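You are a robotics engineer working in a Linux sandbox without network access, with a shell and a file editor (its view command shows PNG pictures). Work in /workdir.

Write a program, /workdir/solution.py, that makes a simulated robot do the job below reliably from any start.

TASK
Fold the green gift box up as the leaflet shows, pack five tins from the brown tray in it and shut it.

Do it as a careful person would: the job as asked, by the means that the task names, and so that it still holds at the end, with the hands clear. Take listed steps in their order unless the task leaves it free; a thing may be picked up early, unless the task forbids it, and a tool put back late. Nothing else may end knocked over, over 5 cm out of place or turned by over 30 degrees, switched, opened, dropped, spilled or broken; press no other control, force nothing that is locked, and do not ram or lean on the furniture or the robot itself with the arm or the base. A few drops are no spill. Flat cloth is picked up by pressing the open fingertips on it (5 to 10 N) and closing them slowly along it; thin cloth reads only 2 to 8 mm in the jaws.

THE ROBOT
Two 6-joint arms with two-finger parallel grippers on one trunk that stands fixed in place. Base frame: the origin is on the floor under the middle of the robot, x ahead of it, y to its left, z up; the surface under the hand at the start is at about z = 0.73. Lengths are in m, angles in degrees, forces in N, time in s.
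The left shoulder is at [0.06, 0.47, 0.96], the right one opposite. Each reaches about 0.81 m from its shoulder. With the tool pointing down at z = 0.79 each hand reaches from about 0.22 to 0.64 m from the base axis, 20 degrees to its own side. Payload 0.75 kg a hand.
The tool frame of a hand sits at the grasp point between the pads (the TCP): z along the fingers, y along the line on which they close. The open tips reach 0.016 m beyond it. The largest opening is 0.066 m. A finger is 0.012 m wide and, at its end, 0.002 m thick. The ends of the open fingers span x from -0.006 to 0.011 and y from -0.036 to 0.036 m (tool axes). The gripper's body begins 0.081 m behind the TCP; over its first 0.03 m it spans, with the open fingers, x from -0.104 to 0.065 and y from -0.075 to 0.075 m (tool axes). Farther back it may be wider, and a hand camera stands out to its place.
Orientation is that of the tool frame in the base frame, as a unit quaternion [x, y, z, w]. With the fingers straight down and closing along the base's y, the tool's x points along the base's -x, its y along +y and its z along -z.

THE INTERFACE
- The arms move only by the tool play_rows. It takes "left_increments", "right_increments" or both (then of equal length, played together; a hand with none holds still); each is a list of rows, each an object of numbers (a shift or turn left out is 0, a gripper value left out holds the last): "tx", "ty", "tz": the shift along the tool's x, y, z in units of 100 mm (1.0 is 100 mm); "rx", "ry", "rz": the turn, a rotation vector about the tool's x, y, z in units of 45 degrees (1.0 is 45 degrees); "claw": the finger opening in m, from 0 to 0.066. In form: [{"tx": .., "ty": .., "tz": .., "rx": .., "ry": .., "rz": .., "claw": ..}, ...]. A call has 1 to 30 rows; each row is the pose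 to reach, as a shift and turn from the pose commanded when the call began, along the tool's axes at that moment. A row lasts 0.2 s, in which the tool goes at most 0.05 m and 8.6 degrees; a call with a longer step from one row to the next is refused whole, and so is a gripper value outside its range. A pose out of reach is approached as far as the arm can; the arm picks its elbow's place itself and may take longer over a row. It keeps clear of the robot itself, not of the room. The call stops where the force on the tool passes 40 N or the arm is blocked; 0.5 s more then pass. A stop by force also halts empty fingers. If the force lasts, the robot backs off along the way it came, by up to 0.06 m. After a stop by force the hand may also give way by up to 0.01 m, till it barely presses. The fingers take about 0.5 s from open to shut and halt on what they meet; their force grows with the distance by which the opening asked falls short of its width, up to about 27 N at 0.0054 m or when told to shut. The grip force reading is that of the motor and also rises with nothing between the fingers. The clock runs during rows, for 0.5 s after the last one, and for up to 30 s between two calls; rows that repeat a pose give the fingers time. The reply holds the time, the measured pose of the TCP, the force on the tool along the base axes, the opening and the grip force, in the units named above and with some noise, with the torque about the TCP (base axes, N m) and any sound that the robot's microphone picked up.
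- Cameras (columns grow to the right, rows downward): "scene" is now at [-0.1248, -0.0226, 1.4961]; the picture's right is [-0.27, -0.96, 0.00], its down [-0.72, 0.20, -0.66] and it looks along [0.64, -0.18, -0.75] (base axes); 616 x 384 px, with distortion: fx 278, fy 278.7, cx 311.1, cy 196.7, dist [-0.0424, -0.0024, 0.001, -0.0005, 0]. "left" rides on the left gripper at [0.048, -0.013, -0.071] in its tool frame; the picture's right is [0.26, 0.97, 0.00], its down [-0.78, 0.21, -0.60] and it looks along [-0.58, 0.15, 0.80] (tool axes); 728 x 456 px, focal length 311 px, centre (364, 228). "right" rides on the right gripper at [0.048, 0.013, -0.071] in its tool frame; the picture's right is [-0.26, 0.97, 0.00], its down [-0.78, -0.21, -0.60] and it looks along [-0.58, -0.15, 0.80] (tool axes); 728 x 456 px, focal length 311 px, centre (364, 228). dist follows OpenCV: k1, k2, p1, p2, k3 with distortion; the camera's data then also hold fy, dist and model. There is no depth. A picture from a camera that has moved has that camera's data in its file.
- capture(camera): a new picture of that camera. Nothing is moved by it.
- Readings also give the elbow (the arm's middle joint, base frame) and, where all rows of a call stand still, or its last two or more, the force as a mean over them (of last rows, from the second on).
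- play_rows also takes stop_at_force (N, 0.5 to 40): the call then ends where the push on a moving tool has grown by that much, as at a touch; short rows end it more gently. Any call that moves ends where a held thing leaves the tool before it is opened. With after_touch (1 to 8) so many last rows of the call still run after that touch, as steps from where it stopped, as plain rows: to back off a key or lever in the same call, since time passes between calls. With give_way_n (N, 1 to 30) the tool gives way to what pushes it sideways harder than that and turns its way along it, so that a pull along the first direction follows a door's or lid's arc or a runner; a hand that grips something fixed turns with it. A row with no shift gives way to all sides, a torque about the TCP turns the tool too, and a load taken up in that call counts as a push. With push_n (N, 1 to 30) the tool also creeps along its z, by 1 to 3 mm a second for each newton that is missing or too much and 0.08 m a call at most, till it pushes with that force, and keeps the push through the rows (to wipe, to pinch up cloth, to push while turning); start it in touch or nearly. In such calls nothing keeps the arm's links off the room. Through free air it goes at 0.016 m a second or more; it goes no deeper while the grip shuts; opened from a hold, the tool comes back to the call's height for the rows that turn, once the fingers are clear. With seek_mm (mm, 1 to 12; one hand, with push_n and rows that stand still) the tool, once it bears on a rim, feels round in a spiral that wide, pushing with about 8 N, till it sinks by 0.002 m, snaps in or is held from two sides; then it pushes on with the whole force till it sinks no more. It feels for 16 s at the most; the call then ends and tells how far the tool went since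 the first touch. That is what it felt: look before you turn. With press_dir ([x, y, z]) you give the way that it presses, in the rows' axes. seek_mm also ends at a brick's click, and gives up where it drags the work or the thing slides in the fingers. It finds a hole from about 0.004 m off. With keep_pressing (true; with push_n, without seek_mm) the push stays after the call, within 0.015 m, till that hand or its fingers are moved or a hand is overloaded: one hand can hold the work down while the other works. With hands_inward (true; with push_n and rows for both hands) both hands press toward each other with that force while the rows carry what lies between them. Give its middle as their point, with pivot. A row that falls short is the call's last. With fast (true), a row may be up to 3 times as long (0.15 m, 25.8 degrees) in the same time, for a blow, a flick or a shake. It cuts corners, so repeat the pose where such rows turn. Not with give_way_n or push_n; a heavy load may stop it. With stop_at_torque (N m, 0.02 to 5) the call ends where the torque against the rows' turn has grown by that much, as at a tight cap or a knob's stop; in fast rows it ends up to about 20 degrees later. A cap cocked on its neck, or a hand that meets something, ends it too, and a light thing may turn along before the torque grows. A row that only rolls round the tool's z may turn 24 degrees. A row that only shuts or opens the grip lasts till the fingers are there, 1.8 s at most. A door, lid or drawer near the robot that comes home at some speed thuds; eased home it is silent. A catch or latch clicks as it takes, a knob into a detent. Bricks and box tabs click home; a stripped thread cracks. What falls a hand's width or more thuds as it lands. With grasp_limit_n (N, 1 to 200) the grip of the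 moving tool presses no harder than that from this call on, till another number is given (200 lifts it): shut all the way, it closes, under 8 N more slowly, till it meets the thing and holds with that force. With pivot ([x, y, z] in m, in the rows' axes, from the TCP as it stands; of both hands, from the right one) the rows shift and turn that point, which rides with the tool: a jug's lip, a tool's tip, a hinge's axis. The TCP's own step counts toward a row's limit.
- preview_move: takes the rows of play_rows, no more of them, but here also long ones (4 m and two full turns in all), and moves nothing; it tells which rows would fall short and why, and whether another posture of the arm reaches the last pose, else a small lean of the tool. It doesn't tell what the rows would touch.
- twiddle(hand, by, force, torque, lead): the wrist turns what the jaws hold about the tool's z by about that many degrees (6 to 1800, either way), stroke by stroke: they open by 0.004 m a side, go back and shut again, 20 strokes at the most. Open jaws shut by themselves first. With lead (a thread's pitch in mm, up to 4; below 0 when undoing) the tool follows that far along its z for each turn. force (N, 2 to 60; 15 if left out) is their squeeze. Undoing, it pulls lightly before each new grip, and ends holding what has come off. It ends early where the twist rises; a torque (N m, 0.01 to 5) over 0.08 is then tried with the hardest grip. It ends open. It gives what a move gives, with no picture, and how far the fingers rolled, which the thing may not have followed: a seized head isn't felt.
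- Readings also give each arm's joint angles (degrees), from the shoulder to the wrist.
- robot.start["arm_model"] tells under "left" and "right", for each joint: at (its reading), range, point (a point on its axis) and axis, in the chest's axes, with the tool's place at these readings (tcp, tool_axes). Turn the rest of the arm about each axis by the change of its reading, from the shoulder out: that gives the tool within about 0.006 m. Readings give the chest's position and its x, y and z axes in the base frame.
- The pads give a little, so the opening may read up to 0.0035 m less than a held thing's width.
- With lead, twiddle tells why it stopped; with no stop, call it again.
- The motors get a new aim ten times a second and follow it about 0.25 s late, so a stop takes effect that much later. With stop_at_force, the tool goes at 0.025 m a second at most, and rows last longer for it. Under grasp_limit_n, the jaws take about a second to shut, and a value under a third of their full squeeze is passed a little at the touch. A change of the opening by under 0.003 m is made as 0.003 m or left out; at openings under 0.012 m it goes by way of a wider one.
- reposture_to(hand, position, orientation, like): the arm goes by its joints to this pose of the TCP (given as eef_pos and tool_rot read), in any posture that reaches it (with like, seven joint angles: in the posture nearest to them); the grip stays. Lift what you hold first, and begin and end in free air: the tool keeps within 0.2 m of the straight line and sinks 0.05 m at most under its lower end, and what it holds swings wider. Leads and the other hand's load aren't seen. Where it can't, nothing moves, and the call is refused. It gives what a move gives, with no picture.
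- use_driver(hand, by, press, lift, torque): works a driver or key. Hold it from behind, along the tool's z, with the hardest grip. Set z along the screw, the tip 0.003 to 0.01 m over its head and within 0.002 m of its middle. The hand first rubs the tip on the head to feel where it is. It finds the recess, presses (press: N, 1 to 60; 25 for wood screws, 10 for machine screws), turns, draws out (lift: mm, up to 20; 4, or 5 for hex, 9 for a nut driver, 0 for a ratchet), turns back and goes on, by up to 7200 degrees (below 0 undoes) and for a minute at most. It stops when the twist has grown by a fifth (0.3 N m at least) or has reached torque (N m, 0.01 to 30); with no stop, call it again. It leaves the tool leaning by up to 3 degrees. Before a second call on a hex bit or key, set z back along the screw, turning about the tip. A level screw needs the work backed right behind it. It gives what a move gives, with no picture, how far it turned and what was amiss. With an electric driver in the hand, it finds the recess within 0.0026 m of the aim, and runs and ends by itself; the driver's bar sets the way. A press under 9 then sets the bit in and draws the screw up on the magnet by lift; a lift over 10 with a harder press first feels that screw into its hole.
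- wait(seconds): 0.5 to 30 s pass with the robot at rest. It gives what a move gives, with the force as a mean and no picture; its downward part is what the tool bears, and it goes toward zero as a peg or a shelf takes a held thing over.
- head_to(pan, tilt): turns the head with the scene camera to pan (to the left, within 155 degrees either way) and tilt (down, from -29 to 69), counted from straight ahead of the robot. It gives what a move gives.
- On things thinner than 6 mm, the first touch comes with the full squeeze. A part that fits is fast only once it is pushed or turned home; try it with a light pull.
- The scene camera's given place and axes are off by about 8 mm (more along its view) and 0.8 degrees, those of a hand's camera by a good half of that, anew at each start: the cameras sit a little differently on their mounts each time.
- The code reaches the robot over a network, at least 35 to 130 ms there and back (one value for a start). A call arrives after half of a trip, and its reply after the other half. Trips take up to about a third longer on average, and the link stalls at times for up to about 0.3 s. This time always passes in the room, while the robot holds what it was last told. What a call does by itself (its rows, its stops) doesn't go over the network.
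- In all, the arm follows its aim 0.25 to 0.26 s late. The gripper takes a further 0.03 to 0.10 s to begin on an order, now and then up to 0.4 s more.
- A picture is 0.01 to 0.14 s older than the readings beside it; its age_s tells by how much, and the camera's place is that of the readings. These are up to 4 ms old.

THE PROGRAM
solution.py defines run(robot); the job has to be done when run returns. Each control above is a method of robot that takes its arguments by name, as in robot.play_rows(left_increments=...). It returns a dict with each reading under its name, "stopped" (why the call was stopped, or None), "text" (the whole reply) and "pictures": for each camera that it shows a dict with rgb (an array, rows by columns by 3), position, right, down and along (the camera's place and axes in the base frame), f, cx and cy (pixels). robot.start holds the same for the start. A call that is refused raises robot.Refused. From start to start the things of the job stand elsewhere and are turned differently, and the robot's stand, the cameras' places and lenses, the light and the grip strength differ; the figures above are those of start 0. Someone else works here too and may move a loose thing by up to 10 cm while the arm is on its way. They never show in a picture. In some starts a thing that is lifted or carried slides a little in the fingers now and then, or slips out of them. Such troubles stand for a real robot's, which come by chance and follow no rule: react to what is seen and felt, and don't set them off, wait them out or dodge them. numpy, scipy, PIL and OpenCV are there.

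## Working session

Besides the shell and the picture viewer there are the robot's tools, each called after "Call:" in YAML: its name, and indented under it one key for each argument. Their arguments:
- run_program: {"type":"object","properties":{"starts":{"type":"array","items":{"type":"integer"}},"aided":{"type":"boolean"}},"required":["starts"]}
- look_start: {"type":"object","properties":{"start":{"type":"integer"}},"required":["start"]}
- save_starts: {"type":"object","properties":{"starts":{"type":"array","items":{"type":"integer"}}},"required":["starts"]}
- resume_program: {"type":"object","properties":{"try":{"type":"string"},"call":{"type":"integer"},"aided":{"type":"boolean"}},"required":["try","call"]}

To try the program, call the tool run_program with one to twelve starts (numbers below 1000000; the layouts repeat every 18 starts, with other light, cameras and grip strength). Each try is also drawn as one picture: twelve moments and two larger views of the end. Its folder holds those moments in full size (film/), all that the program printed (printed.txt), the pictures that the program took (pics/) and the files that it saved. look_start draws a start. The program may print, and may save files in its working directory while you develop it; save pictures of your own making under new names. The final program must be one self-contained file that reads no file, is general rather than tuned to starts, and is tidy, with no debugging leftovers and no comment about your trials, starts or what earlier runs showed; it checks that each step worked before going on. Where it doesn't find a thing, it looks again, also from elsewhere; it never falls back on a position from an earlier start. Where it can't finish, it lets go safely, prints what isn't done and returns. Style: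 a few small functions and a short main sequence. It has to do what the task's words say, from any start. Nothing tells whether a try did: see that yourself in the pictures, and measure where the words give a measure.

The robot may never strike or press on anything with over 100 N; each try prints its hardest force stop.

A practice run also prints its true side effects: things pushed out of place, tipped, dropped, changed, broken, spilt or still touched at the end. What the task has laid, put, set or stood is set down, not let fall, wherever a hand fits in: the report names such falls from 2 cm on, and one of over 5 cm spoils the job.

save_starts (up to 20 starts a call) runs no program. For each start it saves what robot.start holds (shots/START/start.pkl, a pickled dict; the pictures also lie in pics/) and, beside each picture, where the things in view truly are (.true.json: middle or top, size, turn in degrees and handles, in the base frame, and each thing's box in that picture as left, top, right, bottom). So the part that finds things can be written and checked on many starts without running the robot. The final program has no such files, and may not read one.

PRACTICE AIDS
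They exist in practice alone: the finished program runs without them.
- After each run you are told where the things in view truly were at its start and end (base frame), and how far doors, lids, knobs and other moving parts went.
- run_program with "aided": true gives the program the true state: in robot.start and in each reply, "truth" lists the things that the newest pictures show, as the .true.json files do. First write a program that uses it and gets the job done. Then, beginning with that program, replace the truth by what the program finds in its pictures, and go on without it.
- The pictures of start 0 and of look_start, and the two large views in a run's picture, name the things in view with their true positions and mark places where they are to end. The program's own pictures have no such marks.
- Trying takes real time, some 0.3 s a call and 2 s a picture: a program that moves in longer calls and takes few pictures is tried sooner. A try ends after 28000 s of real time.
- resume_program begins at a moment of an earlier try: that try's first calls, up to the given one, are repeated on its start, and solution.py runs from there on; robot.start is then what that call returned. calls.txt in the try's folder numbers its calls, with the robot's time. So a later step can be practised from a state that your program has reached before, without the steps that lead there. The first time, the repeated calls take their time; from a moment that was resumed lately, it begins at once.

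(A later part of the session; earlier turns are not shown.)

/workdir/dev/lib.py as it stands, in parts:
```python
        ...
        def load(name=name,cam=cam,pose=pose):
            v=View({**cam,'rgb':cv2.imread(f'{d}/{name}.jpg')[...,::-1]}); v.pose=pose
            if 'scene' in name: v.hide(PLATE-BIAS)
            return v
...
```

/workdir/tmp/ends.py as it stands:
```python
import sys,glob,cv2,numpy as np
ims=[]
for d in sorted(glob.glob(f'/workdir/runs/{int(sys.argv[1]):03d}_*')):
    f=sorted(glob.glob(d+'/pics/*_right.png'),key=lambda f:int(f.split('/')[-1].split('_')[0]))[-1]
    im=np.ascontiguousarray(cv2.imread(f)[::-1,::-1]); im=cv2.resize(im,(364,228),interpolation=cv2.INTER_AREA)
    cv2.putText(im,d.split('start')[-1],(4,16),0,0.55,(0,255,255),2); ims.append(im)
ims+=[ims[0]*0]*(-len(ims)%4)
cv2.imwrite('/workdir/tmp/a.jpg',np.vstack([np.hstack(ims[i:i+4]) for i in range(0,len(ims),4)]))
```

Call:
run_program:
  starts: [264,265,266,267,268,269,272,273,275,277,279,297]

```text
start 264: the program ran to its end; ended at 1374 s after 757 calls; force stops 1, the hardest at 40 N; side effects: none; picture: runs/079_start264/film.png
truly, at the start (base frame, m): green gift box middle [0.374, 0.223, 0.731], turned -5.0 degrees; tin middle [0.414, -0.204, 0.749], turned 0.0 degrees; green gift box inside top [0.374, 0.224, 0.733], turned -5.0 degrees; tin middle [0.304, -0.11, 0.749], turned 100.0 degrees; tin middle [0.372, -0.086, 0.749], turned 75.0 degrees; tin middle [0.359, -0.157, 0.749], turned 50.0 degrees; tin middle [0.426, -0.133, 0.749], turned 25.0 degrees; green gift box front wall middle [0.363, 0.106, 0.731], turned to -0.0 degrees (shut 90.0, open 0.0); green gift box wall top middle [0.361, 0.078, 0.731], turned to -0.0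 degrees (shut 90.0, open 0.0); green gift box inner wall middle [0.358, 0.05, 0.731], turned to 0.0 degrees (shut 90.0, open 0.0); green gift box left front ear middle [0.252, 0.116, 0.731], turned to -0.0 degrees (shut 90.0, open 0.0); green gift box left side middle [0.262, 0.233, 0.731], turned to 0.0 degrees (shut 90.0, open 0.0); green gift box right front ear middle [0.474, 0.096, 0.731], turned to -0.0 degrees (shut 90.0, open 0.0); brown tray middle [0.379, -0.133, 0.737], turned 50.0 degrees; green gift box right side middle [0.485, 0.213, 0.731], turned to 0.0 degrees (shut 90.0, open 0.0); green gift box back wall middle [0.384, 0.339, 0.731], turned to -0.0 degrees (shut 90.0, open 0.0)
truly, at the end (base frame, m): tin middle [0.44, 0.147, 0.745], turned 146.0 degrees; tin middle [0.384, 0.156, 0.745], turned 96.0 degrees; tin middle [0.423, 0.061, 0.745], turned -23.0 degrees; tin middle [0.406, 0.112, 0.745], turned -13.0 degrees; tin middle [0.362, 0.078, 0.745], turned -18.0 degrees
truly, parts that move: green gift box front wall turns from 90 (shut) to 0 (open) degrees: -0 at the start, -2.1 to 92.1 on the way, 89.4 at the end; green gift box wall top turns from 90 (shut) to 0 (open) degrees: -0 at the start, -1.3 to 90.2 on the way, 88.5 at the end; green gift box inner wall turns from 90 (shut) to 0 (open) degrees: 0 at the start, 0 to 134.7 on the way, 90.6 at the end; green gift box left front ear turns from 90 (shut) to 0 (open) degrees: -0 at the start, -0 to 139.7 on the way, 89.6 at the end; green gift box left side turns from 90 (shut) to 0 (open) degrees: 0 at the start, 0 to 133.7 on the way, 89.5 at the end; green gift box right front ear turns from 90 (shut) to 0 (open) degrees: -0 at the start, -1.5 to 139.3 on the way, 89.6 at the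 end; green gift box right side turns from 90 (shut) to 0 (open) degrees: 0 at the start, 0 to 135.3 on the way, 89.5 at the end; green gift box back wall turns from 90 (shut) to 0 (open) degrees: -0 at the start, -1.3 to 88.5 on the way, 88.5 at the end
The box is folded, packed and shut.

start 265: the program ran to its end; ended at 1553 s after 849 calls; force stops 1, the hardest at 40 N; side effects: none; picture: runs/079_start265/film.png
truly, at the start (base frame, m): green gift box middle [0.448, 0.116, 0.731], turned -19.0 degrees; tin middle [0.464, -0.324, 0.749], turned -89.0 degrees; green gift box inside top [0.449, 0.117, 0.733], turned -19.0 degrees; tin middle [0.535, -0.334, 0.749], turned -64.0 degrees; tin middle [0.554, -0.211, 0.749], turned 11.0 degrees; tin middle [0.58, -0.278, 0.749], turned -14.0 degrees; tin middle [0.509, -0.268, 0.749], turned -39.0 degrees; brown tray middle [0.533, -0.287, 0.737], turned -39.0 degrees; green gift box left front ear middle [0.304, 0.041, 0.731], turned to -0.0 degrees (shut 90.0, open 0.0); green gift box left side middle [0.342, 0.152, 0.731], turned to 0.0 degrees (shut 90.0, open 0.0); green gift box front wall middle [0.41, 0.005, 0.731], turned to -0.0 degrees (shut 90.0, open 0.0); green gift box wall top middle [0.401, -0.022, 0.731], turned to -0.0 degrees (shut 90.0, open 0.0); green gift box inner wall middle [0.392, -0.048, 0.731], turned to 0.0 degrees (shut 90.0, open 0.0); green gift box left back ear middle [0.38, 0.262, 0.731], turned to 0.0 degrees (shut 90.0, open 0.0); green gift box right front ear middle [0.515, -0.032, 0.731], turned to -0.0 degrees (shut 90.0, open 0.0); green gift box right side middle [0.554, 0.079, 0.731], turned to 0.0 degrees (shut 90.0, open 0.0)
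truly, at the end (base frame, m): green gift box middle [0.365, 0.06, 0.731], turned -7.0 degrees; tin middle [0.403, 0.098, 0.745], turned 29.0 degrees; green gift box inside top [0.365, 0.062, 0.733], turned -7.0 degrees; tin middle [0.341, 0.107, 0.745], turned -34.0 degrees; tin middle [0.368, 0.06, 0.745], turned -86.0 degrees; tin middle [0.393, 0.014, 0.745], turned 33.0 degrees; tin middle [0.333, 0.02, 0.745], turned -29.0 degrees; brown tray middle [0.533, -0.287, 0.737], turned -39.0 degrees
truly, parts that move: green gift box left front ear turns from 90 (shut) to 0 (open) degrees: -0 at the start, -1.4 to 139.4 on the way, 89.6 at the end; green gift box left side turns from 90 (shut) to 0 (open) degrees: 0 at the start, 0 to 135.5 on the way, 89.6 at the end; green gift box front wall turns from 90 (shut) to 0 (open) degrees: -0 at the start, -0.5 to 92.1 on the way, 89.4 at the end; green gift box wall top turns from 90 (shut) to 0 (open) degrees: -0 at the start, -0.1 to 90.5 on the way, 88.8 at the end; green gift box inner wall turns from 90 (shut) to 0 (open) degrees: 0 at the start, -0.2 to 125 on the way, 90.3 at the end; green gift box left back ear turns from 90 (shut) to 0 (open) degrees: 0 at the start, -1.5 to 139.9 on the way, 84 at the end; green gift box right front ear turns from 90 (shut) to 0 (open) degrees: -0 at the start, -1.2 to 138.6 on the way, 89.6 at the end; green gift box right side turns from 90 (shut) to 0 (open) degrees: 0 at the start, 0 to 135.1 on the way, 89.6 at the end
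The box is folded, packed and shut.

start 266: the program ran to its end; ended at 1298 s after 705 calls; force stops 0; side effects: none; picture: runs/079_start266/film.png
truly, at the start (base frame, m): green gift box middle [0.34, 0.113, 0.731], turned 22.0 degrees; tin middle [0.41, -0.277, 0.749], turned -34.0 degrees; green gift box inside top [0.339, 0.114, 0.733], turned 22.0 degrees; tin middle [0.421, -0.206, 0.749], turned 16.0 degrees; tin middle [0.354, -0.231, 0.749], turned -9.0 degrees; tin middle [0.343, -0.302, 0.749], turned -59.0 degrees; tin middle [0.366, -0.16, 0.749], turned 41.0 degrees; brown tray middle [0.385, -0.236, 0.737], turned -9.0 degrees; green gift box left front ear middle [0.281, -0.038, 0.731], turned to -0.0 degrees (shut 90.0, open 0.0); green gift box left side middle [0.236, 0.071, 0.731], turned to 0.0 degrees (shut 90.0, open 0.0); green gift box front wall middle [0.384, 0.004, 0.731], turned to -0.0 degrees (shut 90.0, open 0.0); green gift box wall top middle [0.395, -0.022, 0.731], turned to -0.0 degrees (shut 90.0, open 0.0); green gift box inner wall middle [0.405, -0.048, 0.731], turned to 0.0 degrees (shut 90.0, open 0.0); green gift box left back ear middle [0.193, 0.178, 0.731], turned to 0.0 degrees (shut 90.0, open 0.0); green gift box right front ear middle [0.487, 0.046, 0.731], turned to -0.0 degrees (shut 90.0, open 0.0); green gift box back wall middle [0.296, 0.221, 0.731], turned to -0.0 degrees (shut 90.0, open 0.0)
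truly, at the end (base frame, m): green gift box middle [0.373, 0.046, 0.731], turned 6.0 degrees; tin middle [0.399, 0.092, 0.745], turned 27.0 degrees; green gift box inside top [0.373, 0.048, 0.733], turned 6.0 degrees; tin middle [0.336, 0.086, 0.745], turned 18.0 degrees; tin middle [0.37, 0.045, 0.745], turned -53.0 degrees; tin middle [0.405, 0.007, 0.745], turned -48.0 degrees; tin middle [0.345, 0.002, 0.745], turned -29.0 degrees; yellow t-shirt middle [0.533, 0.635, 0.741], its own corners (two of the hem, then the upper outer ends) [[0.643, 0.663, 0.743], [0.642, 0.587, 0.738], [0.563, 0.569, 0.739], [0.563, 0.698, 0.741]], the middle of its top edge [0.645, 0.64, 0.739], 28% lying open; brown tray middle [0.385, -0.236, 0.737], turned -9.0 degrees
truly, parts that move: green gift box left front ear turns from 90 (shut) to 0 (open) degrees: -0 at the start, -1.1 to 139.4 on the way, 89.6 at the end; green gift box left side turns from 90 (shut) to 0 (open) degrees: 0 at the start, 0 to 135.1 on the way, 89.6 at the end; green gift box front wall turns from 90 (shut) to 0 (open) degrees: -0 at the start, -1.1 to 92.3 on the way, 89.4 at the end; green gift box wall top turns from 90 (shut) to 0 (open) degrees: -0 at the start, -1.7 to 90.6 on the way, 89 at the end; green gift box inner wall turns from 90 (shut) to 0 (open) degrees: 0 at the start, 0 to 123.5 on the way, 90.2 at the end; green gift box left back ear turns from 90 (shut) to 0 (open) degrees: 0 at the start, -1.1 to 140.2 on the way, 84.5 at the end; green gift box right front ear turns from 90 (shut) to 0 (open) degrees: -0 at the start, -1.1 to 139.4 on the way, 89.6 at the end; green gift box back wall turns from 90 (shut) to 0 (open) degrees: -0 at the start, -1.7 to 35.7 on the way, 35.6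 at the end
The box is folded, packed and shut.

start 267: the program ran to its end; ended at 1446 s after 766 calls; force stops 0; side effects: none; picture: runs/079_start267/film.png
truly, at the start (base frame, m): green gift box middle [0.392, 0.157, 0.731], turned -4.0 degrees; tin middle [0.371, -0.242, 0.749], turned 57.0 degrees; green gift box inside top [0.392, 0.159, 0.733], turned -4.0 degrees; tin middle [0.374, -0.171, 0.749], turned 82.0 degrees; tin middle [0.435, -0.209, 0.749], turned 32.0 degrees; tin middle [0.311, -0.204, 0.749], turned 107.0 degrees; tin middle [0.432, -0.281, 0.749], turned 7.0 degrees; green gift box front wall middle [0.383, 0.041, 0.731], turned to -0.0 degrees (shut 90.0, open 0.0); green gift box wall top middle [0.381, 0.012, 0.731], turned to -0.0 degrees (shut 90.0, open 0.0); green gift box right front ear middle [0.495, 0.032, 0.731], turned to -0.0 degrees (shut 90.0, open 0.0); green gift box inner wall middle [0.379, -0.016, 0.731], turned to 0.0 degrees (shut 90.0, open 0.0); green gift box right side middle [0.503, 0.149, 0.731], turned to 0.0 degrees (shut 90.0, open 0.0); brown tray middle [0.388, -0.216, 0.737], turned 57.0 degrees; green gift box left front ear middle [0.272, 0.048, 0.731], turned to -0.0 degrees (shut 90.0, open 0.0); green gift box left side middle [0.28, 0.165, 0.731], turned to 0.0 degrees (shut 90.0, open 0.0); green gift box back wall middle [0.4, 0.274, 0.731], turned to -0.0 degrees (shut 90.0, open 0.0)
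truly, at the end (base frame, m): green gift box middle [0.362, 0.055, 0.731], turned -6.0 degrees; tin middle [0.398, 0.093, 0.745], turned 55.0 degrees; green gift box inside top [0.362, 0.057, 0.733], turned -6.0 degrees; tin middle [0.337, 0.1, 0.745], turned 80.0 degrees; tin middle [0.361, 0.053, 0.745], turned 35.0 degrees; tin middle [0.388, 0.007, 0.745], turned 24.0 degrees; tin middle [0.327, 0.016, 0.745], turned 10.0 degrees; yellow t-shirt middle [0.583, 0.685, 0.741], its own corners (two of the hem, then the upper outer ends) [[0.693, 0.713, 0.743], [0.692, 0.637, 0.738], [0.613, 0.619, 0.739], [0.613, 0.748, 0.741]], the middle of its top edge [0.695, 0.69, 0.739], 28% lying open
truly, parts that move: green gift box front wall turns from 90 (shut) to 0 (open) degrees: -0 at the start, -1.8 to 90.9 on the way, 89.4 at the end; green gift box wall top turns from 90 (shut) to 0 (open) degrees: -0 at the start, -1.7 to 89.6 on the way, 88 at the end; green gift box right front ear turns from 90 (shut) to 0 (open) degrees: -0 at the start, -1.4 to 139.3 on the way, 89.6 at the end; green gift box inner wall turns from 90 (shut) to 0 (open) degrees: 0 at the start, 0 to 123.6 on the way, 91.2 at the end; green gift box right side turns from 90 (shut) to 0 (open) degrees: 0 at the start, 0 to 135.4 on the way, 89.6 at the end; green gift box left front ear turns from 90 (shut) to 0 (open) degrees: -0 at the start, -1.2 to 139.5 on the way, 89.6 at the end; green gift box left side turns from 90 (shut) to 0 (open) degrees: 0 at the start, 0 to 135.3 on the way, 89.6 at the end; green gift box back wall turns from 90 (shut) to 0 (open) degrees: -0 at the start, -1.8 to 34.7 on the way, 34.6 at the end
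The box is folded, packed and shut.

start 268: the program ran to its end; ended at 1471 s after 796 calls; force stops 1, the hardest at 40 N; side effects: none; picture: runs/079_start268/film.png
truly, at the start (base frame, m): green gift box middle [0.363, 0.128, 0.731], turned 2.0 degrees; tin middle [0.317, -0.245, 0.749], turned -84.0 degrees; green gift box inside top [0.363, 0.129, 0.733], turned 2.0 degrees; tin middle [0.397, -0.126, 0.749], turned 16.0 degrees; tin middle [0.357, -0.185, 0.749], turned -34.0 degrees; tin middle [0.388, -0.25, 0.749], turned -59.0 degrees; tin middle [0.428, -0.19, 0.749], turned -9.0 degrees; green gift box front wall middle [0.368, 0.011, 0.731], turned to -0.0 degrees (shut 90.0, open 0.0); green gift box wall top middle [0.369, -0.017, 0.731], turned to -0.0 degrees (shut 90.0, open 0.0); green gift box left front ear middle [0.256, 0.006, 0.731], turned to -0.0 degrees (shut 90.0, open 0.0); green gift box inner wall middle [0.37, -0.045, 0.731], turned to 0.0 degrees (shut 90.0, open 0.0); green gift box left side middle [0.251, 0.123, 0.731], turned to 0.0 degrees (shut 90.0, open 0.0); green gift box right front ear middle [0.479, 0.015, 0.731], turned to -0.0 degrees (shut 90.0, open 0.0); green gift box right side middle [0.474, 0.133, 0.731], turned to 0.0 degrees (shut 90.0, open 0.0); green gift box back wall middle [0.358, 0.244, 0.731], turned to -0.0 degrees (shut 90.0, open 0.0); brown tray middle [0.383, -0.203, 0.737], turned -34.0 degrees
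truly, at the end (base frame, m): green gift box middle [0.404, 0.069, 0.731], turned -6.0 degrees; yellow t-shirt middle [0.533, 0.685, 0.741], its own corners (two of the hem, then the upper outer ends) [[0.643, 0.713, 0.743], [0.642, 0.637, 0.738], [0.563, 0.619, 0.739], [0.562, 0.748, 0.741]], the middle of its top edge [0.645, 0.69, 0.739], 28% lying open
truly, parts that move: green gift box front wall turns from 90 (shut) to 0 (open) degrees: -0 at the start, -2.5 to 91.6 on the way, 89.4 at the end; green gift box wall top turns from 90 (shut) to 0 (open) degrees: -0 at the start, -1.4 to 90.5 on the way, 86.8 at the end; green gift box left front ear turns from 90 (shut) to 0 (open) degrees: -0 at the start, -0 to 139.3 on the way, 89.6 at the end; green gift box inner wall turns from 90 (shut) to 0 (open) degrees: 0 at the start, -0.1 to 121.3 on the way, 92.4 at the end; green gift box left side turns from 90 (shut) to 0 (open) degrees: 0 at the start, 0 to 133 on the way, 89.5 at the end; green gift box right front ear turns from 90 (shut) to 0 (open) degrees: -0 at the start, -1.1 to 139 on the way, 89.6 at the end; green gift box right side turns from 90 (shut) to 0 (open) degrees: 0 at the start, 0 to 135.1 on the way, 89.5 at the end; green gift box back wall turns from 90 (shut) to 0 (open) degrees: -0 at the start, -0.6 to 90.5 on the way, 89 at the end
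The box is folded, packed and shut.

start 269: the program ran to its end; ended at 1490 s after 801 calls; force stops 2, the hardest at 40 N; side effects: none; picture: runs/079_start269/film.png
truly, at the start (base frame, m): green gift box middle [0.473, 0.271, 0.731], turned 22.0 degrees; tin middle [0.384, -0.14, 0.749], turned -96.0 degrees; green gift box inside top [0.473, 0.273, 0.733], turned 22.0 degrees; tin middle [0.414, -0.205, 0.749], turned -71.0 degrees; tin middle [0.456, -0.147, 0.749], turned -46.0 degrees; tin middle [0.343, -0.198, 0.749], turned -121.0 degrees; tin middle [0.313, -0.133, 0.749], turned -146.0 degrees; green gift box left side middle [0.37, 0.229, 0.731], turned to 0.0 degrees (shut 90.0, open 0.0); green gift box left front ear middle [0.414, 0.12, 0.731], turned to -0.0 degrees (shut 90.0, open 0.0); green gift box front wall middle [0.517, 0.163, 0.731], turned to -0.0 degrees (shut 90.0, open 0.0); green gift box left back ear middle [0.327, 0.337, 0.731], turned to 0.0 degrees (shut 90.0, open 0.0); green gift box wall top middle [0.527, 0.136, 0.731], turned to -0.0 degrees (shut 90.0, open 0.0); green gift box inner wall middle [0.538, 0.11, 0.731], turned to 0.0 degrees (shut 90.0, open 0.0); green gift box back wall middle [0.43, 0.379, 0.731], turned to -0.0 degrees (shut 90.0, open 0.0); green gift box right side middle [0.577, 0.312, 0.731], turned to 0.0 degrees (shut 90.0, open 0.0); green gift box right front ear middle [0.621, 0.203, 0.731], turned to -0.0 degrees (shut 90.0, open 0.0)
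truly, at the end (base frame, m): tin middle [0.464, 0.125, 0.745], turned -39.0 degrees; tin middle [0.41, 0.144, 0.745], turned -80.0 degrees; tin middle [0.442, 0.044, 0.745], turned -118.0 degrees; tin middle [0.38, 0.061, 0.745], turned -167.0 degrees
truly, parts that move: green gift box left side turns from 90 (shut) to 0 (open) degrees: 0 at the start, 0 to 135.9 on the way, 89.5 at the end; green gift box left front ear turns from 90 (shut) to 0 (open) degrees: -0 at the start, -2 to 139.9 on the way, 89.6 at the end; green gift box front wall turns from 90 (shut) to 0 (open) degrees: -0 at the start, -1 to 91.9 on the way, 89.4 at the end; green gift box left back ear turns from 90 (shut) to 0 (open) degrees: 0 at the start, -2.1 to 139.5 on the way, 84 at the end; green gift box wall top turns from 90 (shut) to 0 (open) degrees: -0 at the start, -1.5 to 90.4 on the way, 88.7 at the end; green gift box inner wall turns from 90 (shut) to 0 (open) degrees: 0 at the start, -0.1 to 123.9 on the way, 90.3 at the end; green gift box back wall turns from 90 (shut) to 0 (open) degrees: -0 at the start, -1.7 to 88.6 on the way, 88.6 at the end; green gift box right side turns from 90 (shut) to 0 (open) degrees: 0 at the start, 0 to 134.5 on the way, 89.5 at the end
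The box is folded, packed and shut.

start 272: the program ran to its end; ended at 1656 s after 904 calls; force stops 0; side effects: none; picture: runs/079_start272/film.png
truly, at the start (base frame, m): green gift box middle [0.305, 0.266, 0.731], turned 18.0 degrees; tin middle [0.3, -0.11, 0.749], turned 88.0 degrees; green gift box inside top [0.304, 0.267, 0.733], turned 18.0 degrees; tin middle [0.367, -0.215, 0.749], turned 13.0 degrees; tin middle [0.364, -0.143, 0.749], turned 38.0 degrees; tin middle [0.239, -0.148, 0.749], turned 113.0 degrees; tin middle [0.303, -0.181, 0.749], turned 63.0 degrees; green gift box wall top middle [0.35, 0.128, 0.731], turned to -0.0 degrees (shut 90.0, open 0.0); green gift box inner wall middle [0.358, 0.101, 0.731], turned to 0.0 degrees (shut 90.0, open 0.0); green gift box front wall middle [0.341, 0.155, 0.731], turned to -0.0 degrees (shut 90.0, open 0.0); green gift box right front ear middle [0.447, 0.188, 0.731], turned to -0.0 degrees (shut 90.0, open 0.0); brown tray middle [0.317, -0.154, 0.737], turned 63.0 degrees; green gift box left front ear middle [0.235, 0.119, 0.731], turned to -0.0 degrees (shut 90.0, open 0.0); green gift box right side middle [0.411, 0.3, 0.731], turned to 0.0 degrees (shut 90.0, open 0.0); green gift box left side middle [0.199, 0.231, 0.731], turned to 0.0 degrees (shut 90.0, open 0.0); gift box leaflet middle [0.668, 0.25, 0.863], turned -98.0 degrees
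truly, at the end (base frame, m): green gift box middle [0.379, 0.062, 0.731], turned 1.0 degrees; tin middle [0.411, 0.1, 0.745], turned 88.0 degrees; green gift box inside top [0.379, 0.064, 0.733], turned 1.0 degrees; tin middle [0.346, 0.101, 0.745], turned 113.0 degrees; tin middle [0.374, 0.06, 0.745], turned 19.0 degrees; tin middle [0.405, 0.019, 0.745], turned 38.0 degrees; tin middle [0.345, 0.021, 0.745], turned -1.0 degrees; yellow t-shirt middle [0.533, 0.785, 0.741], its own corners (two of the hem, then the upper outer ends) [[0.643, 0.813, 0.743], [0.642, 0.737, 0.738], [0.563, 0.719, 0.739], [0.562, 0.848, 0.741]], the middle of its top edge [0.645, 0.79, 0.739], 28% lying open
truly, parts that move: green gift box wall top turns from 90 (shut) to 0 (open) degrees: -0 at the start, -1.6 to 93.5 on the way, 91.4 at the end; green gift box inner wall turns from 90 (shut) to 0 (open) degrees: 0 at the start, 0 to 123.8 on the way, 87.8 at the end; green gift box front wall turns from 90 (shut) to 0 (open) degrees: -0 at the start, -0.9 to 91.4 on the way, 89.4 at the end; green gift box right front ear turns from 90 (shut) to 0 (open) degrees: -0 at the start, -1.2 to 138.2 on the way, 89.6 at the end; green gift box left front ear turns from 90 (shut) to 0 (open) degrees: -0 at the start, -1.9 to 139.4 on the way, 89.6 at the end; green gift box right side turns from 90 (shut) to 0 (open) degrees: 0 at the start, 0 to 134.4 on the way, 89.6 at the end; green gift box left side turns from 90 (shut) to 0 (open) degrees: 0 at the start, 0 to 135.8 on the way, 89.6 at the end; green gift box right lid wing turns from 90 (shut) to 0 (open) degrees: 0 at the start, 0 to 158.5 on the way, 93 at the end
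The box is folded, packed and shut.

start 273: the program ran to its end; ended at 1472 s after 796 calls; force stops 0; side effects: none; picture: runs/079_start273/film.png
truly, at the start (base frame, m): green gift box middle [0.41, 0.059, 0.731], turned -3.0 degrees; tin middle [0.452, -0.301, 0.749], turned 127.0 degrees; green gift box inside top [0.41, 0.061, 0.733], turned -3.0 degrees; tin middle [0.509, -0.257, 0.749], turned 77.0 degrees; tin middle [0.395, -0.344, 0.749], turned 177.0 degrees; tin middle [0.443, -0.23, 0.749], turned 102.0 degrees; tin middle [0.386, -0.273, 0.749], turned 152.0 degrees; green gift box left front ear middle [0.292, -0.052, 0.731], turned to -0.0 degrees (shut 90.0, open 0.0); green gift box left side middle [0.299, 0.066, 0.731], turned to 0.0 degrees (shut 90.0, open 0.0); green gift box front wall middle [0.403, -0.058, 0.731], turned to -0.0 degrees (shut 90.0, open 0.0); green gift box wall top middle [0.401, -0.086, 0.731], turned to -0.0 degrees (shut 90.0, open 0.0); green gift box inner wall middle [0.4, -0.114, 0.731], turned to 0.0 degrees (shut 90.0, open 0.0); green gift box left back ear middle [0.306, 0.182, 0.731], turned to 0.0 degrees (shut 90.0, open 0.0); green gift box back wall middle [0.417, 0.175, 0.731], turned to -0.0 degrees (shut 90.0, open 0.0); green gift box right front ear middle [0.514, -0.065, 0.731], turned to -0.0 degrees (shut 90.0, open 0.0); green gift box right side middle [0.522, 0.052, 0.731], turned to 0.0 degrees (shut 90.0, open 0.0)
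truly, at the end (base frame, m): green gift box middle [0.389, 0.053, 0.731], turned -7.0 degrees; tin middle [0.427, 0.091, 0.745], turned 105.0 degrees; green gift box inside top [0.39, 0.055, 0.733], turned -7.0 degrees; tin middle [0.367, 0.102, 0.745], turned 124.0 degrees; tin middle [0.393, 0.054, 0.745], turned 93.0 degrees; yellow t-shirt middle [0.583, 0.635, 0.741], its own corners (two of the hem, then the upper outer ends) [[0.693, 0.663, 0.743], [0.692, 0.587, 0.738], [0.613, 0.569, 0.739], [0.613, 0.698, 0.741]], the middle of its top edge [0.695, 0.64, 0.739], 28% lying open; brown tray middle [0.433, -0.276, 0.737], turned 127.0 degrees
truly, parts that move: green gift box left front ear turns from 90 (shut) to 0 (open) degrees: -0 at the start, -2.3 to 139.5 on the way, 89.6 at the end; green gift box left side turns from 90 (shut) to 0 (open) degrees: 0 at the start, 0 to 136.2 on the way, 89.6 at the end; green gift box front wall turns from 90 (shut) to 0 (open) degrees: -0 at the start, -2.8 to 91.1 on the way, 89.4 at the end; green gift box wall top turns from 90 (shut) to 0 (open) degrees: -0 at the start, -1.5 to 90.3 on the way, 88.7 at the end; green gift box inner wall turns from 90 (shut) to 0 (open) degrees: 0 at the start, -0.1 to 121.7 on the way, 90.5 at the end; green gift box left back ear turns from 90 (shut) to 0 (open) degrees: 0 at the start, -2.4 to 140.1 on the way, 84.2 at the end; green gift box back wall turns from 90 (shut) to 0 (open) degrees: -0 at the start, -1.8 to 84.6 on the way, 34.1 at the end; green gift box right front ear turns from 90 (shut) to 0 (open) degrees: -0 at the start, -0.9 to 136.2 on the way, 89.6 at the end
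The box is folded, packed and shut.

start 275: the program ran to its end; ended at 1315 s after 688 calls; force stops 1, the hardest at 40 N; side effects: none; picture: runs/079_start275/film.png
truly, at the start (base frame, m): green gift box middle [0.356, 0.345, 0.731], turned 27.0 degrees; tin middle [0.418, 0.015, 0.749], turned 20.0 degrees; green gift box inside top [0.355, 0.346, 0.733], turned 27.0 degrees; tin middle [0.382, -0.047, 0.749], turned -30.0 degrees; tin middle [0.418, -0.109, 0.749], turned -55.0 degrees; tin middle [0.346, -0.11, 0.749], turned -80.0 degrees; tin middle [0.454, -0.047, 0.749], turned -5.0 degrees; brown tray middle [0.409, -0.063, 0.737], turned -30.0 degrees; green gift box front wall middle [0.408, 0.24, 0.731], turned to -0.0 degrees (shut 90.0, open 0.0); green gift box wall top middle [0.421, 0.215, 0.731], turned to -0.0 degrees (shut 90.0, open 0.0); green gift box right side middle [0.456, 0.395, 0.731], turned to 0.0 degrees (shut 90.0, open 0.0); green gift box right front ear middle [0.508, 0.289, 0.731], turned to -0.0 degrees (shut 90.0, open 0.0); green gift box inner wall middle [0.433, 0.19, 0.731], turned to 0.0 degrees (shut 90.0, open 0.0); green gift box left side middle [0.256, 0.295, 0.731], turned to 0.0 degrees (shut 90.0, open 0.0); green gift box left front ear middle [0.309, 0.19, 0.731], turned to -0.0 degrees (shut 90.0, open 0.0); green gift box back wall middle [0.304, 0.449, 0.731], turned to -0.0 degrees (shut 90.0, open 0.0)
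truly, at the end (base frame, m): tin middle [0.394, 0.119, 0.745], turned -38.0 degrees; tin middle [0.336, 0.106, 0.745], turned -57.0 degrees; green gift box back wall middle [0.337, 0.242, 0.757], turned to 88.5 degrees (shut 90.0, open 0.0)
truly, parts that move: green gift box front wall turns from 90 (shut) to 0 (open) degrees: -0 at the start, -0.5 to 91.2 on the way, 89.4 at the end; green gift box wall top turns from 90 (shut) to 0 (open) degrees: -0 at the start, -1.5 to 93.3 on the way, 90.5 at the end; green gift box right side turns from 90 (shut) to 0 (open) degrees: 0 at the start, 0 to 135.5 on the way, 89.5 at the end; green gift box right front ear turns from 90 (shut) to 0 (open) degrees: -0 at the start, -1.7 to 140.1 on the way, 89.6 at the end; green gift box inner wall turns from 90 (shut) to 0 (open) degrees: 0 at the start, -0.1 to 123.5 on the way, 88.7 at the end; green gift box left side turns from 90 (shut) to 0 (open) degrees: 0 at the start, 0 to 132.2 on the way, 89.5 at the end; green gift box left front ear turns from 90 (shut) to 0 (open) degrees: -0 at the start, -0 to 140.2 on the way, 89.6 at the end; green gift box back wall turns from 90 (shut) to 0 (open) degrees: -0 at the start, -0.6 to 90.5 on the way, 88.5 at the end
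The box is folded, packed and shut.

start 277: the program ran to its end; ended at 1294 s after 729 calls; force stops 1, the hardest at 40 N; side effects: none; picture: runs/079_start277/film.png
truly, at the start (base frame, m): green gift box middle [0.421, 0.257, 0.731], turned -15.0 degrees; tin middle [0.37, -0.096, 0.749], turned 147.0 degrees; green gift box inside top [0.422, 0.259, 0.733], turned -15.0 degrees; tin middle [0.513, -0.078, 0.749], turned 47.0 degrees; tin middle [0.441, -0.087, 0.749], turned 97.0 degrees; tin middle [0.398, -0.03, 0.749], turned 122.0 degrees; tin middle [0.469, -0.021, 0.749], turned 72.0 degrees; brown tray middle [0.437, -0.056, 0.737], turned 97.0 degrees; green gift box front wall middle [0.391, 0.144, 0.731], turned to -0.0 degrees (shut 90.0, open 0.0); green gift box left side middle [0.313, 0.286, 0.731], turned to 0.0 degrees (shut 90.0, open 0.0); green gift box left front ear middle [0.284, 0.172, 0.731], turned to -0.0 degrees (shut 90.0, open 0.0); green gift box wall top middle [0.384, 0.117, 0.731], turned to -0.0 degrees (shut 90.0, open 0.0); green gift box inner wall middle [0.377, 0.09, 0.731], turned to 0.0 degrees (shut 90.0, open 0.0); green gift box right side middle [0.529, 0.228, 0.731], turned to 0.0 degrees (shut 90.0, open 0.0); green gift box right front ear middle [0.499, 0.115, 0.731], turned to -0.0 degrees (shut 90.0, open 0.0); green gift box back wall middle [0.451, 0.37, 0.731], turned to -0.0 degrees (shut 90.0, open 0.0)
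truly, at the end (base frame, m): tin middle [0.353, 0.188, 0.745], turned 52.0 degrees; tin middle [0.293, 0.191, 0.745], turned 77.0 degrees; tin middle [0.321, 0.147, 0.745], turned 135.0 degrees; tin middle [0.347, 0.1, 0.745], turned 87.0 degrees; tin middle [0.287, 0.107, 0.745], turned 64.0 degrees
truly, parts that move: green gift box front wall turns from 90 (shut) to 0 (open) degrees: -0 at the start, -1.2 to 91 on the way, 89.4 at the end; green gift box left side turns from 90 (shut) to 0 (open) degrees: 0 at the start, 0 to 135.6 on the way, 89.5 at the end; green gift box left front ear turns from 90 (shut) to 0 (open) degrees: -0 at the start, -1.6 to 139.6 on the way, 89.6 at the end; green gift box wall top turns from 90 (shut) to 0 (open) degrees: -0 at the start, -1.4 to 88.1 on the way, 86.4 at the end; green gift box inner wall turns from 90 (shut) to 0 (open) degrees: 0 at the start, 0 to 124.2 on the way, 92.8 at the end; green gift box right side turns from 90 (shut) to 0 (open) degrees: 0 at the start, 0 to 135.1 on the way, 89.5 at the end; green gift box right front ear turns from 90 (shut) to 0 (open) degrees: -0 at the start, -1 to 139.8 on the way, 89.6 at the end; green gift box back wall turns from 90 (shut) to 0 (open) degrees: -0 at the start, -0.9 to 88.9 on the way, 88.9 at the end
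The box is folded, packed and shut.

start 279: the program ran to its end; ended at 1439 s after 802 calls; force stops 1, the hardest at 40 N; side effects: none; picture: runs/079_start279/film.png
truly, at the start (base frame, m): green gift box middle [0.327, 0.263, 0.731], turned 4.0 degrees; tin middle [0.373, -0.025, 0.749], turned 28.0 degrees; green gift box inside top [0.327, 0.265, 0.733], turned 4.0 degrees; tin middle [0.345, -0.092, 0.749], turned -22.0 degrees; tin middle [0.416, -0.082, 0.749], turned 3.0 degrees; tin middle [0.389, -0.148, 0.749], turned -47.0 degrees; tin middle [0.318, -0.158, 0.749], turned -72.0 degrees; brown tray middle [0.374, -0.103, 0.737], turned -22.0 degrees; green gift box inner wall middle [0.339, 0.09, 0.731], turned to 0.0 degrees (shut 90.0, open 0.0); green gift box wall top middle [0.337, 0.118, 0.731], turned to -0.0 degrees (shut 90.0, open 0.0); green gift box front wall middle [0.335, 0.147, 0.731], turned to -0.0 degrees (shut 90.0, open 0.0); green gift box left front ear middle [0.224, 0.138, 0.731], turned to -0.0 degrees (shut 90.0, open 0.0); green gift box right front ear middle [0.446, 0.153, 0.731], turned to -0.0 degrees (shut 90.0, open 0.0); green gift box left side middle [0.216, 0.256, 0.731], turned to 0.0 degrees (shut 90.0, open 0.0); green gift box right side middle [0.439, 0.271, 0.731], turned to 0.0 degrees (shut 90.0, open 0.0); green gift box back wall middle [0.319, 0.38, 0.731], turned to -0.0 degrees (shut 90.0, open 0.0)
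truly, at the end (base frame, m): green gift box middle [0.336, 0.141, 0.731], turned -5.0 degrees; tin middle [0.371, 0.184, 0.745], turned 49.0 degrees; tin middle [0.312, 0.188, 0.745], turned -47.0 degrees; tin middle [0.339, 0.141, 0.745], turned -33.0 degrees; tin middle [0.366, 0.097, 0.745], turned -86.0 degrees; yellow t-shirt middle [0.533, 0.785, 0.741], its own corners (two of the hem, then the upper outer ends) [[0.643, 0.813, 0.743], [0.642, 0.737, 0.738], [0.563, 0.719, 0.739], [0.563, 0.848, 0.741]], the middle of its top edge [0.645, 0.79, 0.739], 28% lying open
truly, parts that move: green gift box inner wall turns from 90 (shut) to 0 (open) degrees: 0 at the start, -0.1 to 132.5 on the way, 91.4 at the end; green gift box wall top turns from 90 (shut) to 0 (open) degrees: -0 at the start, -1.3 to 89.5 on the way, 87.8 at the end; green gift box front wall turns from 90 (shut) to 0 (open) degrees: -0 at the start, -1.4 to 90.6 on the way, 89.4 at the end; green gift box left front ear turns from 90 (shut) to 0 (open) degrees: -0 at the start, -1.4 to 139 on the way, 89.6 at the end; green gift box right front ear turns from 90 (shut) to 0 (open) degrees: -0 at the start, -0.9 to 139.6 on the way, 89.6 at the end; green gift box left side turns from 90 (shut) to 0 (open) degrees: 0 at the start, 0 to 135.4 on the way, 89.5 at the end; green gift box right side turns from 90 (shut) to 0 (open) degrees: 0 at the start, 0 to 134.5 on the way, 89.5 at the end; green gift box back wall turns from 90 (shut) to 0 (open) degrees: -0 at the start, -0.9 to 90.5 on the way, 89.1 at the end
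The box is folded, packed and shut.

start 297: the program ran to its end; ended at 1390 s after 772 calls; force stops 0; side effects: none; picture: runs/079_start297/film.png
truly, at the start (base frame, m): green gift box middle [0.327, 0.263, 0.731], turned 4.0 degrees; tin middle [0.373, -0.025, 0.749], turned 28.0 degrees; green gift box inside top [0.327, 0.265, 0.733], turned 4.0 degrees; tin middle [0.345, -0.092, 0.749], turned -22.0 degrees; tin middle [0.416, -0.082, 0.749], turned 3.0 degrees; tin middle [0.389, -0.148, 0.749], turned -47.0 degrees; tin middle [0.318, -0.158, 0.749], turned -72.0 degrees; green gift box front wall middle [0.335, 0.147, 0.731], turned to -0.0 degrees (shut 90.0, open 0.0); green gift box wall top middle [0.337, 0.118, 0.731], turned to -0.0 degrees (shut 90.0, open 0.0); green gift box right front ear middle [0.446, 0.153, 0.731], turned to -0.0 degrees (shut 90.0, open 0.0); green gift box inner wall middle [0.339, 0.09, 0.731], turned to 0.0 degrees (shut 90.0, open 0.0); green gift box right side middle [0.439, 0.271, 0.731], turned to 0.0 degrees (shut 90.0, open 0.0); brown tray middle [0.374, -0.103, 0.737], turned -22.0 degrees; green gift box left front ear middle [0.224, 0.138, 0.731], turned to -0.0 degrees (shut 90.0, open 0.0); green gift box left side middle [0.216, 0.256, 0.731], turned to 0.0 degrees (shut 90.0, open 0.0); green gift box back wall middle [0.319, 0.38, 0.731], turned to -0.0 degrees (shut 90.0, open 0.0)
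truly, at the end (base frame, m): green gift box middle [0.306, 0.123, 0.731], turned 5.0 degrees; tin middle [0.334, 0.17, 0.745], turned 72.0 degrees; green gift box inside top [0.306, 0.124, 0.733], turned 5.0 degrees; tin middle [0.303, 0.119, 0.745], turned 1.0 degrees; tin middle [0.341, 0.082, 0.745], turned -89.0 degrees; tin middle [0.276, 0.067, 0.745], turned -48.0 degrees; yellow t-shirt middle [0.533, 0.785, 0.741], its own corners (two of the hem, then the upper outer ends) [[0.643, 0.813, 0.743], [0.642, 0.737, 0.738], [0.563, 0.719, 0.739], [0.563, 0.848, 0.741]], the middle of its top edge [0.645, 0.79, 0.739], 28% lying open; green gift box back wall middle [0.297, 0.215, 0.757], turned to 87.6 degrees (shut 90.0, open 0.0)
truly, parts that move: green gift box front wall turns from 90 (shut) to 0 (open) degrees: -0 at the start, -0.7 to 92.3 on the way, 89.4 at the end; green gift box wall top turns from 90 (shut) to 0 (open) degrees: -0 at the start, -0 to 94 on the way, 91.7 at the end; green gift box right front ear turns from 90 (shut) to 0 (open) degrees: -0 at the start, -2 to 139.9 on the way, 89.6 at the end; green gift box inner wall turns from 90 (shut) to 0 (open) degrees: 0 at the start, -0.1 to 125.5 on the way, 87.4 at the end; green gift box right side turns from 90 (shut) to 0 (open) degrees: 0 at the start, 0 to 135.9 on the way, 89.6 at the end; green gift box left front ear turns from 90 (shut) to 0 (open) degrees: -0 at the start, -0 to 139.5 on the way, 89.6 at the end; green gift box left side turns from 90 (shut) to 0 (open) degrees: 0 at the start, 0 to 133.2 on the way, 89.6 at the end; green gift box back wall turns from 90 (shut) to 0 (open) degrees: -0 at the start, -0.3 to 87.6 on the way, 87.6 at the end
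The box is folded, packed and shut.
```

```bash
cd /workdir && python3 tmp/ends.py 79 && cp tmp/a.jpg tmp/ends.jpg && cat > tmp/packed.py <<'EOF'
import sys,glob,cv2,json,numpy as np
ims=[]
for d in sorted(glob.glob(f'/workdir/runs/{int(sys.argv[1]):03d}_*')):
    fs=sorted(glob.glob(d+'/pics/*_right.png'),key=lambda f:int(f.split('/')[-1].split('_')[0]))
    z=lambda f:json.load(open(f[:-3]+'json'))['position'][2]
    f=[f for f in fs[:-1] if z(f)>z(fs[-2])+0.035][-1]
    im=np.ascontiguousarray(cv2.imread(f)[::-1,::-1][156:,124:604]); im=cv2.resize(im,(364,228),interpolation=cv2.INTER_AREA)
    cv2.putText(im,d.split('start')[-1],(4,16),0,0.55,(0,255,255),2); ims.append(im)
cv2.imwrite('/workdir/tmp/a.jpg',np.vstack([np.hstack(ims[i:i+4]) for i in range(0,len(ims),4)]))
EOF
python3 tmp/packed.py 79; cmp solution.py old/final_079.py && echo same; grep -nE 'open\(|imread|imwrite|pickle|truth|print\(|tell\(' solution.py
```

```text
same
1893:            print("Setback:", why)
1903:            print("Not done:", ", ".join(name for _, name in STEPS[number:]))
1905:    print("The box is folded, packed and shut.")
```

View /workdir/tmp/a.jpg

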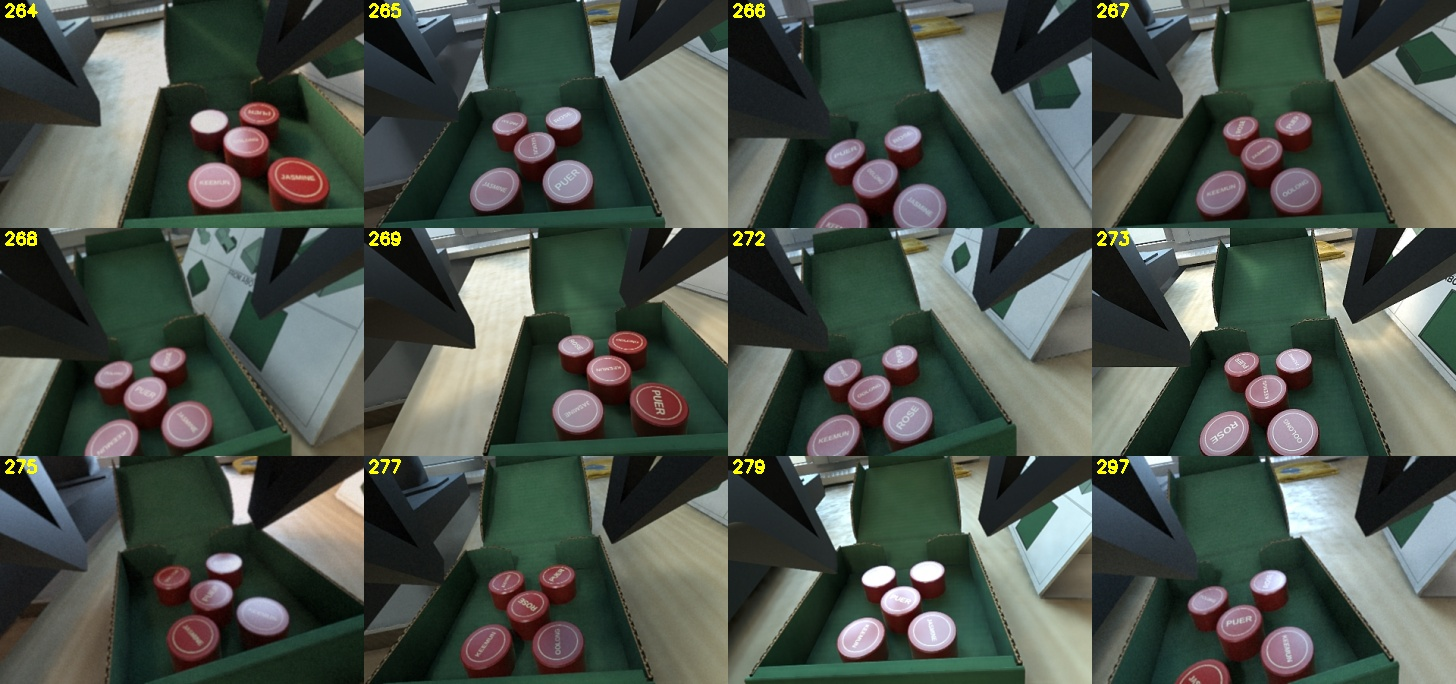

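View /workdir/tmp/ends.jpg

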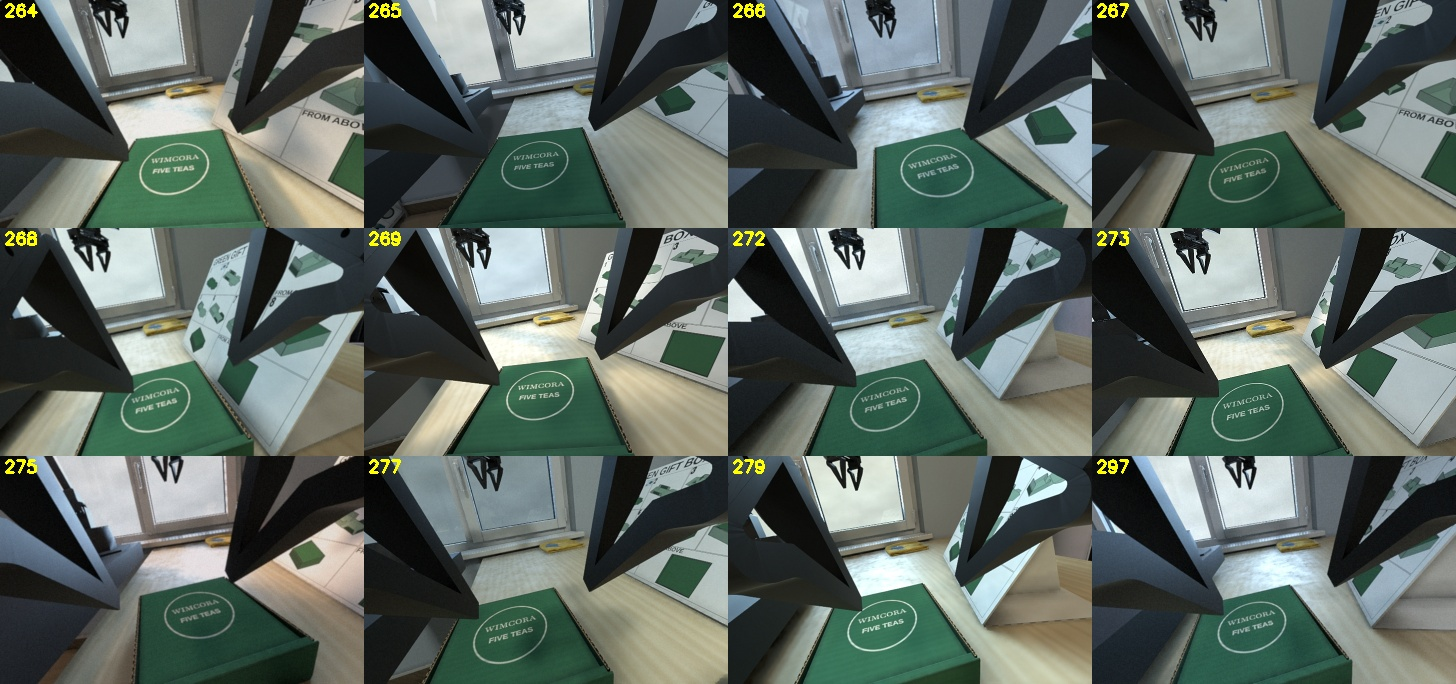

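View /workdir/runs/079_start297/film.png

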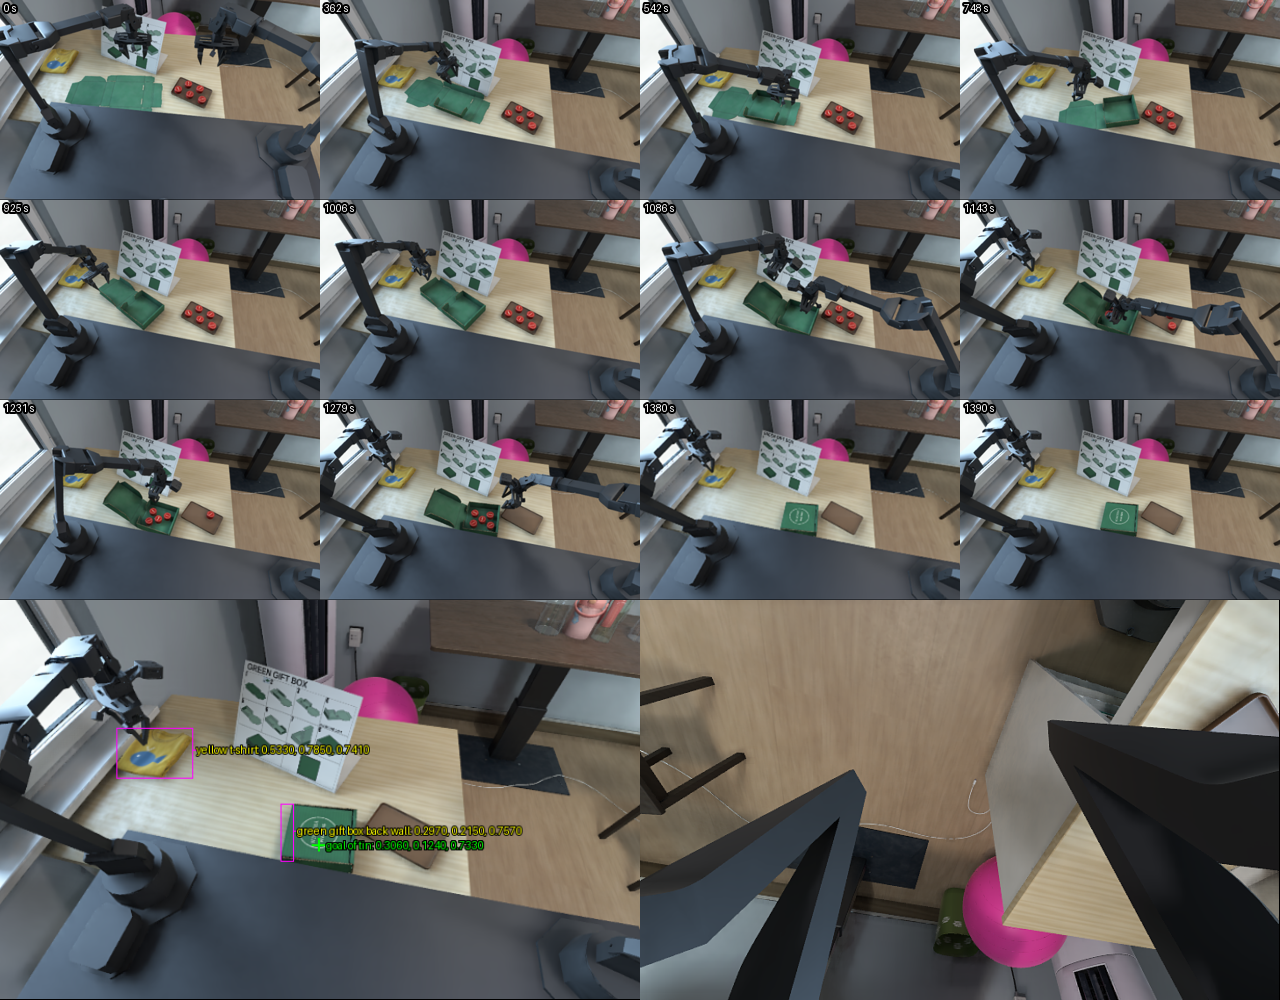

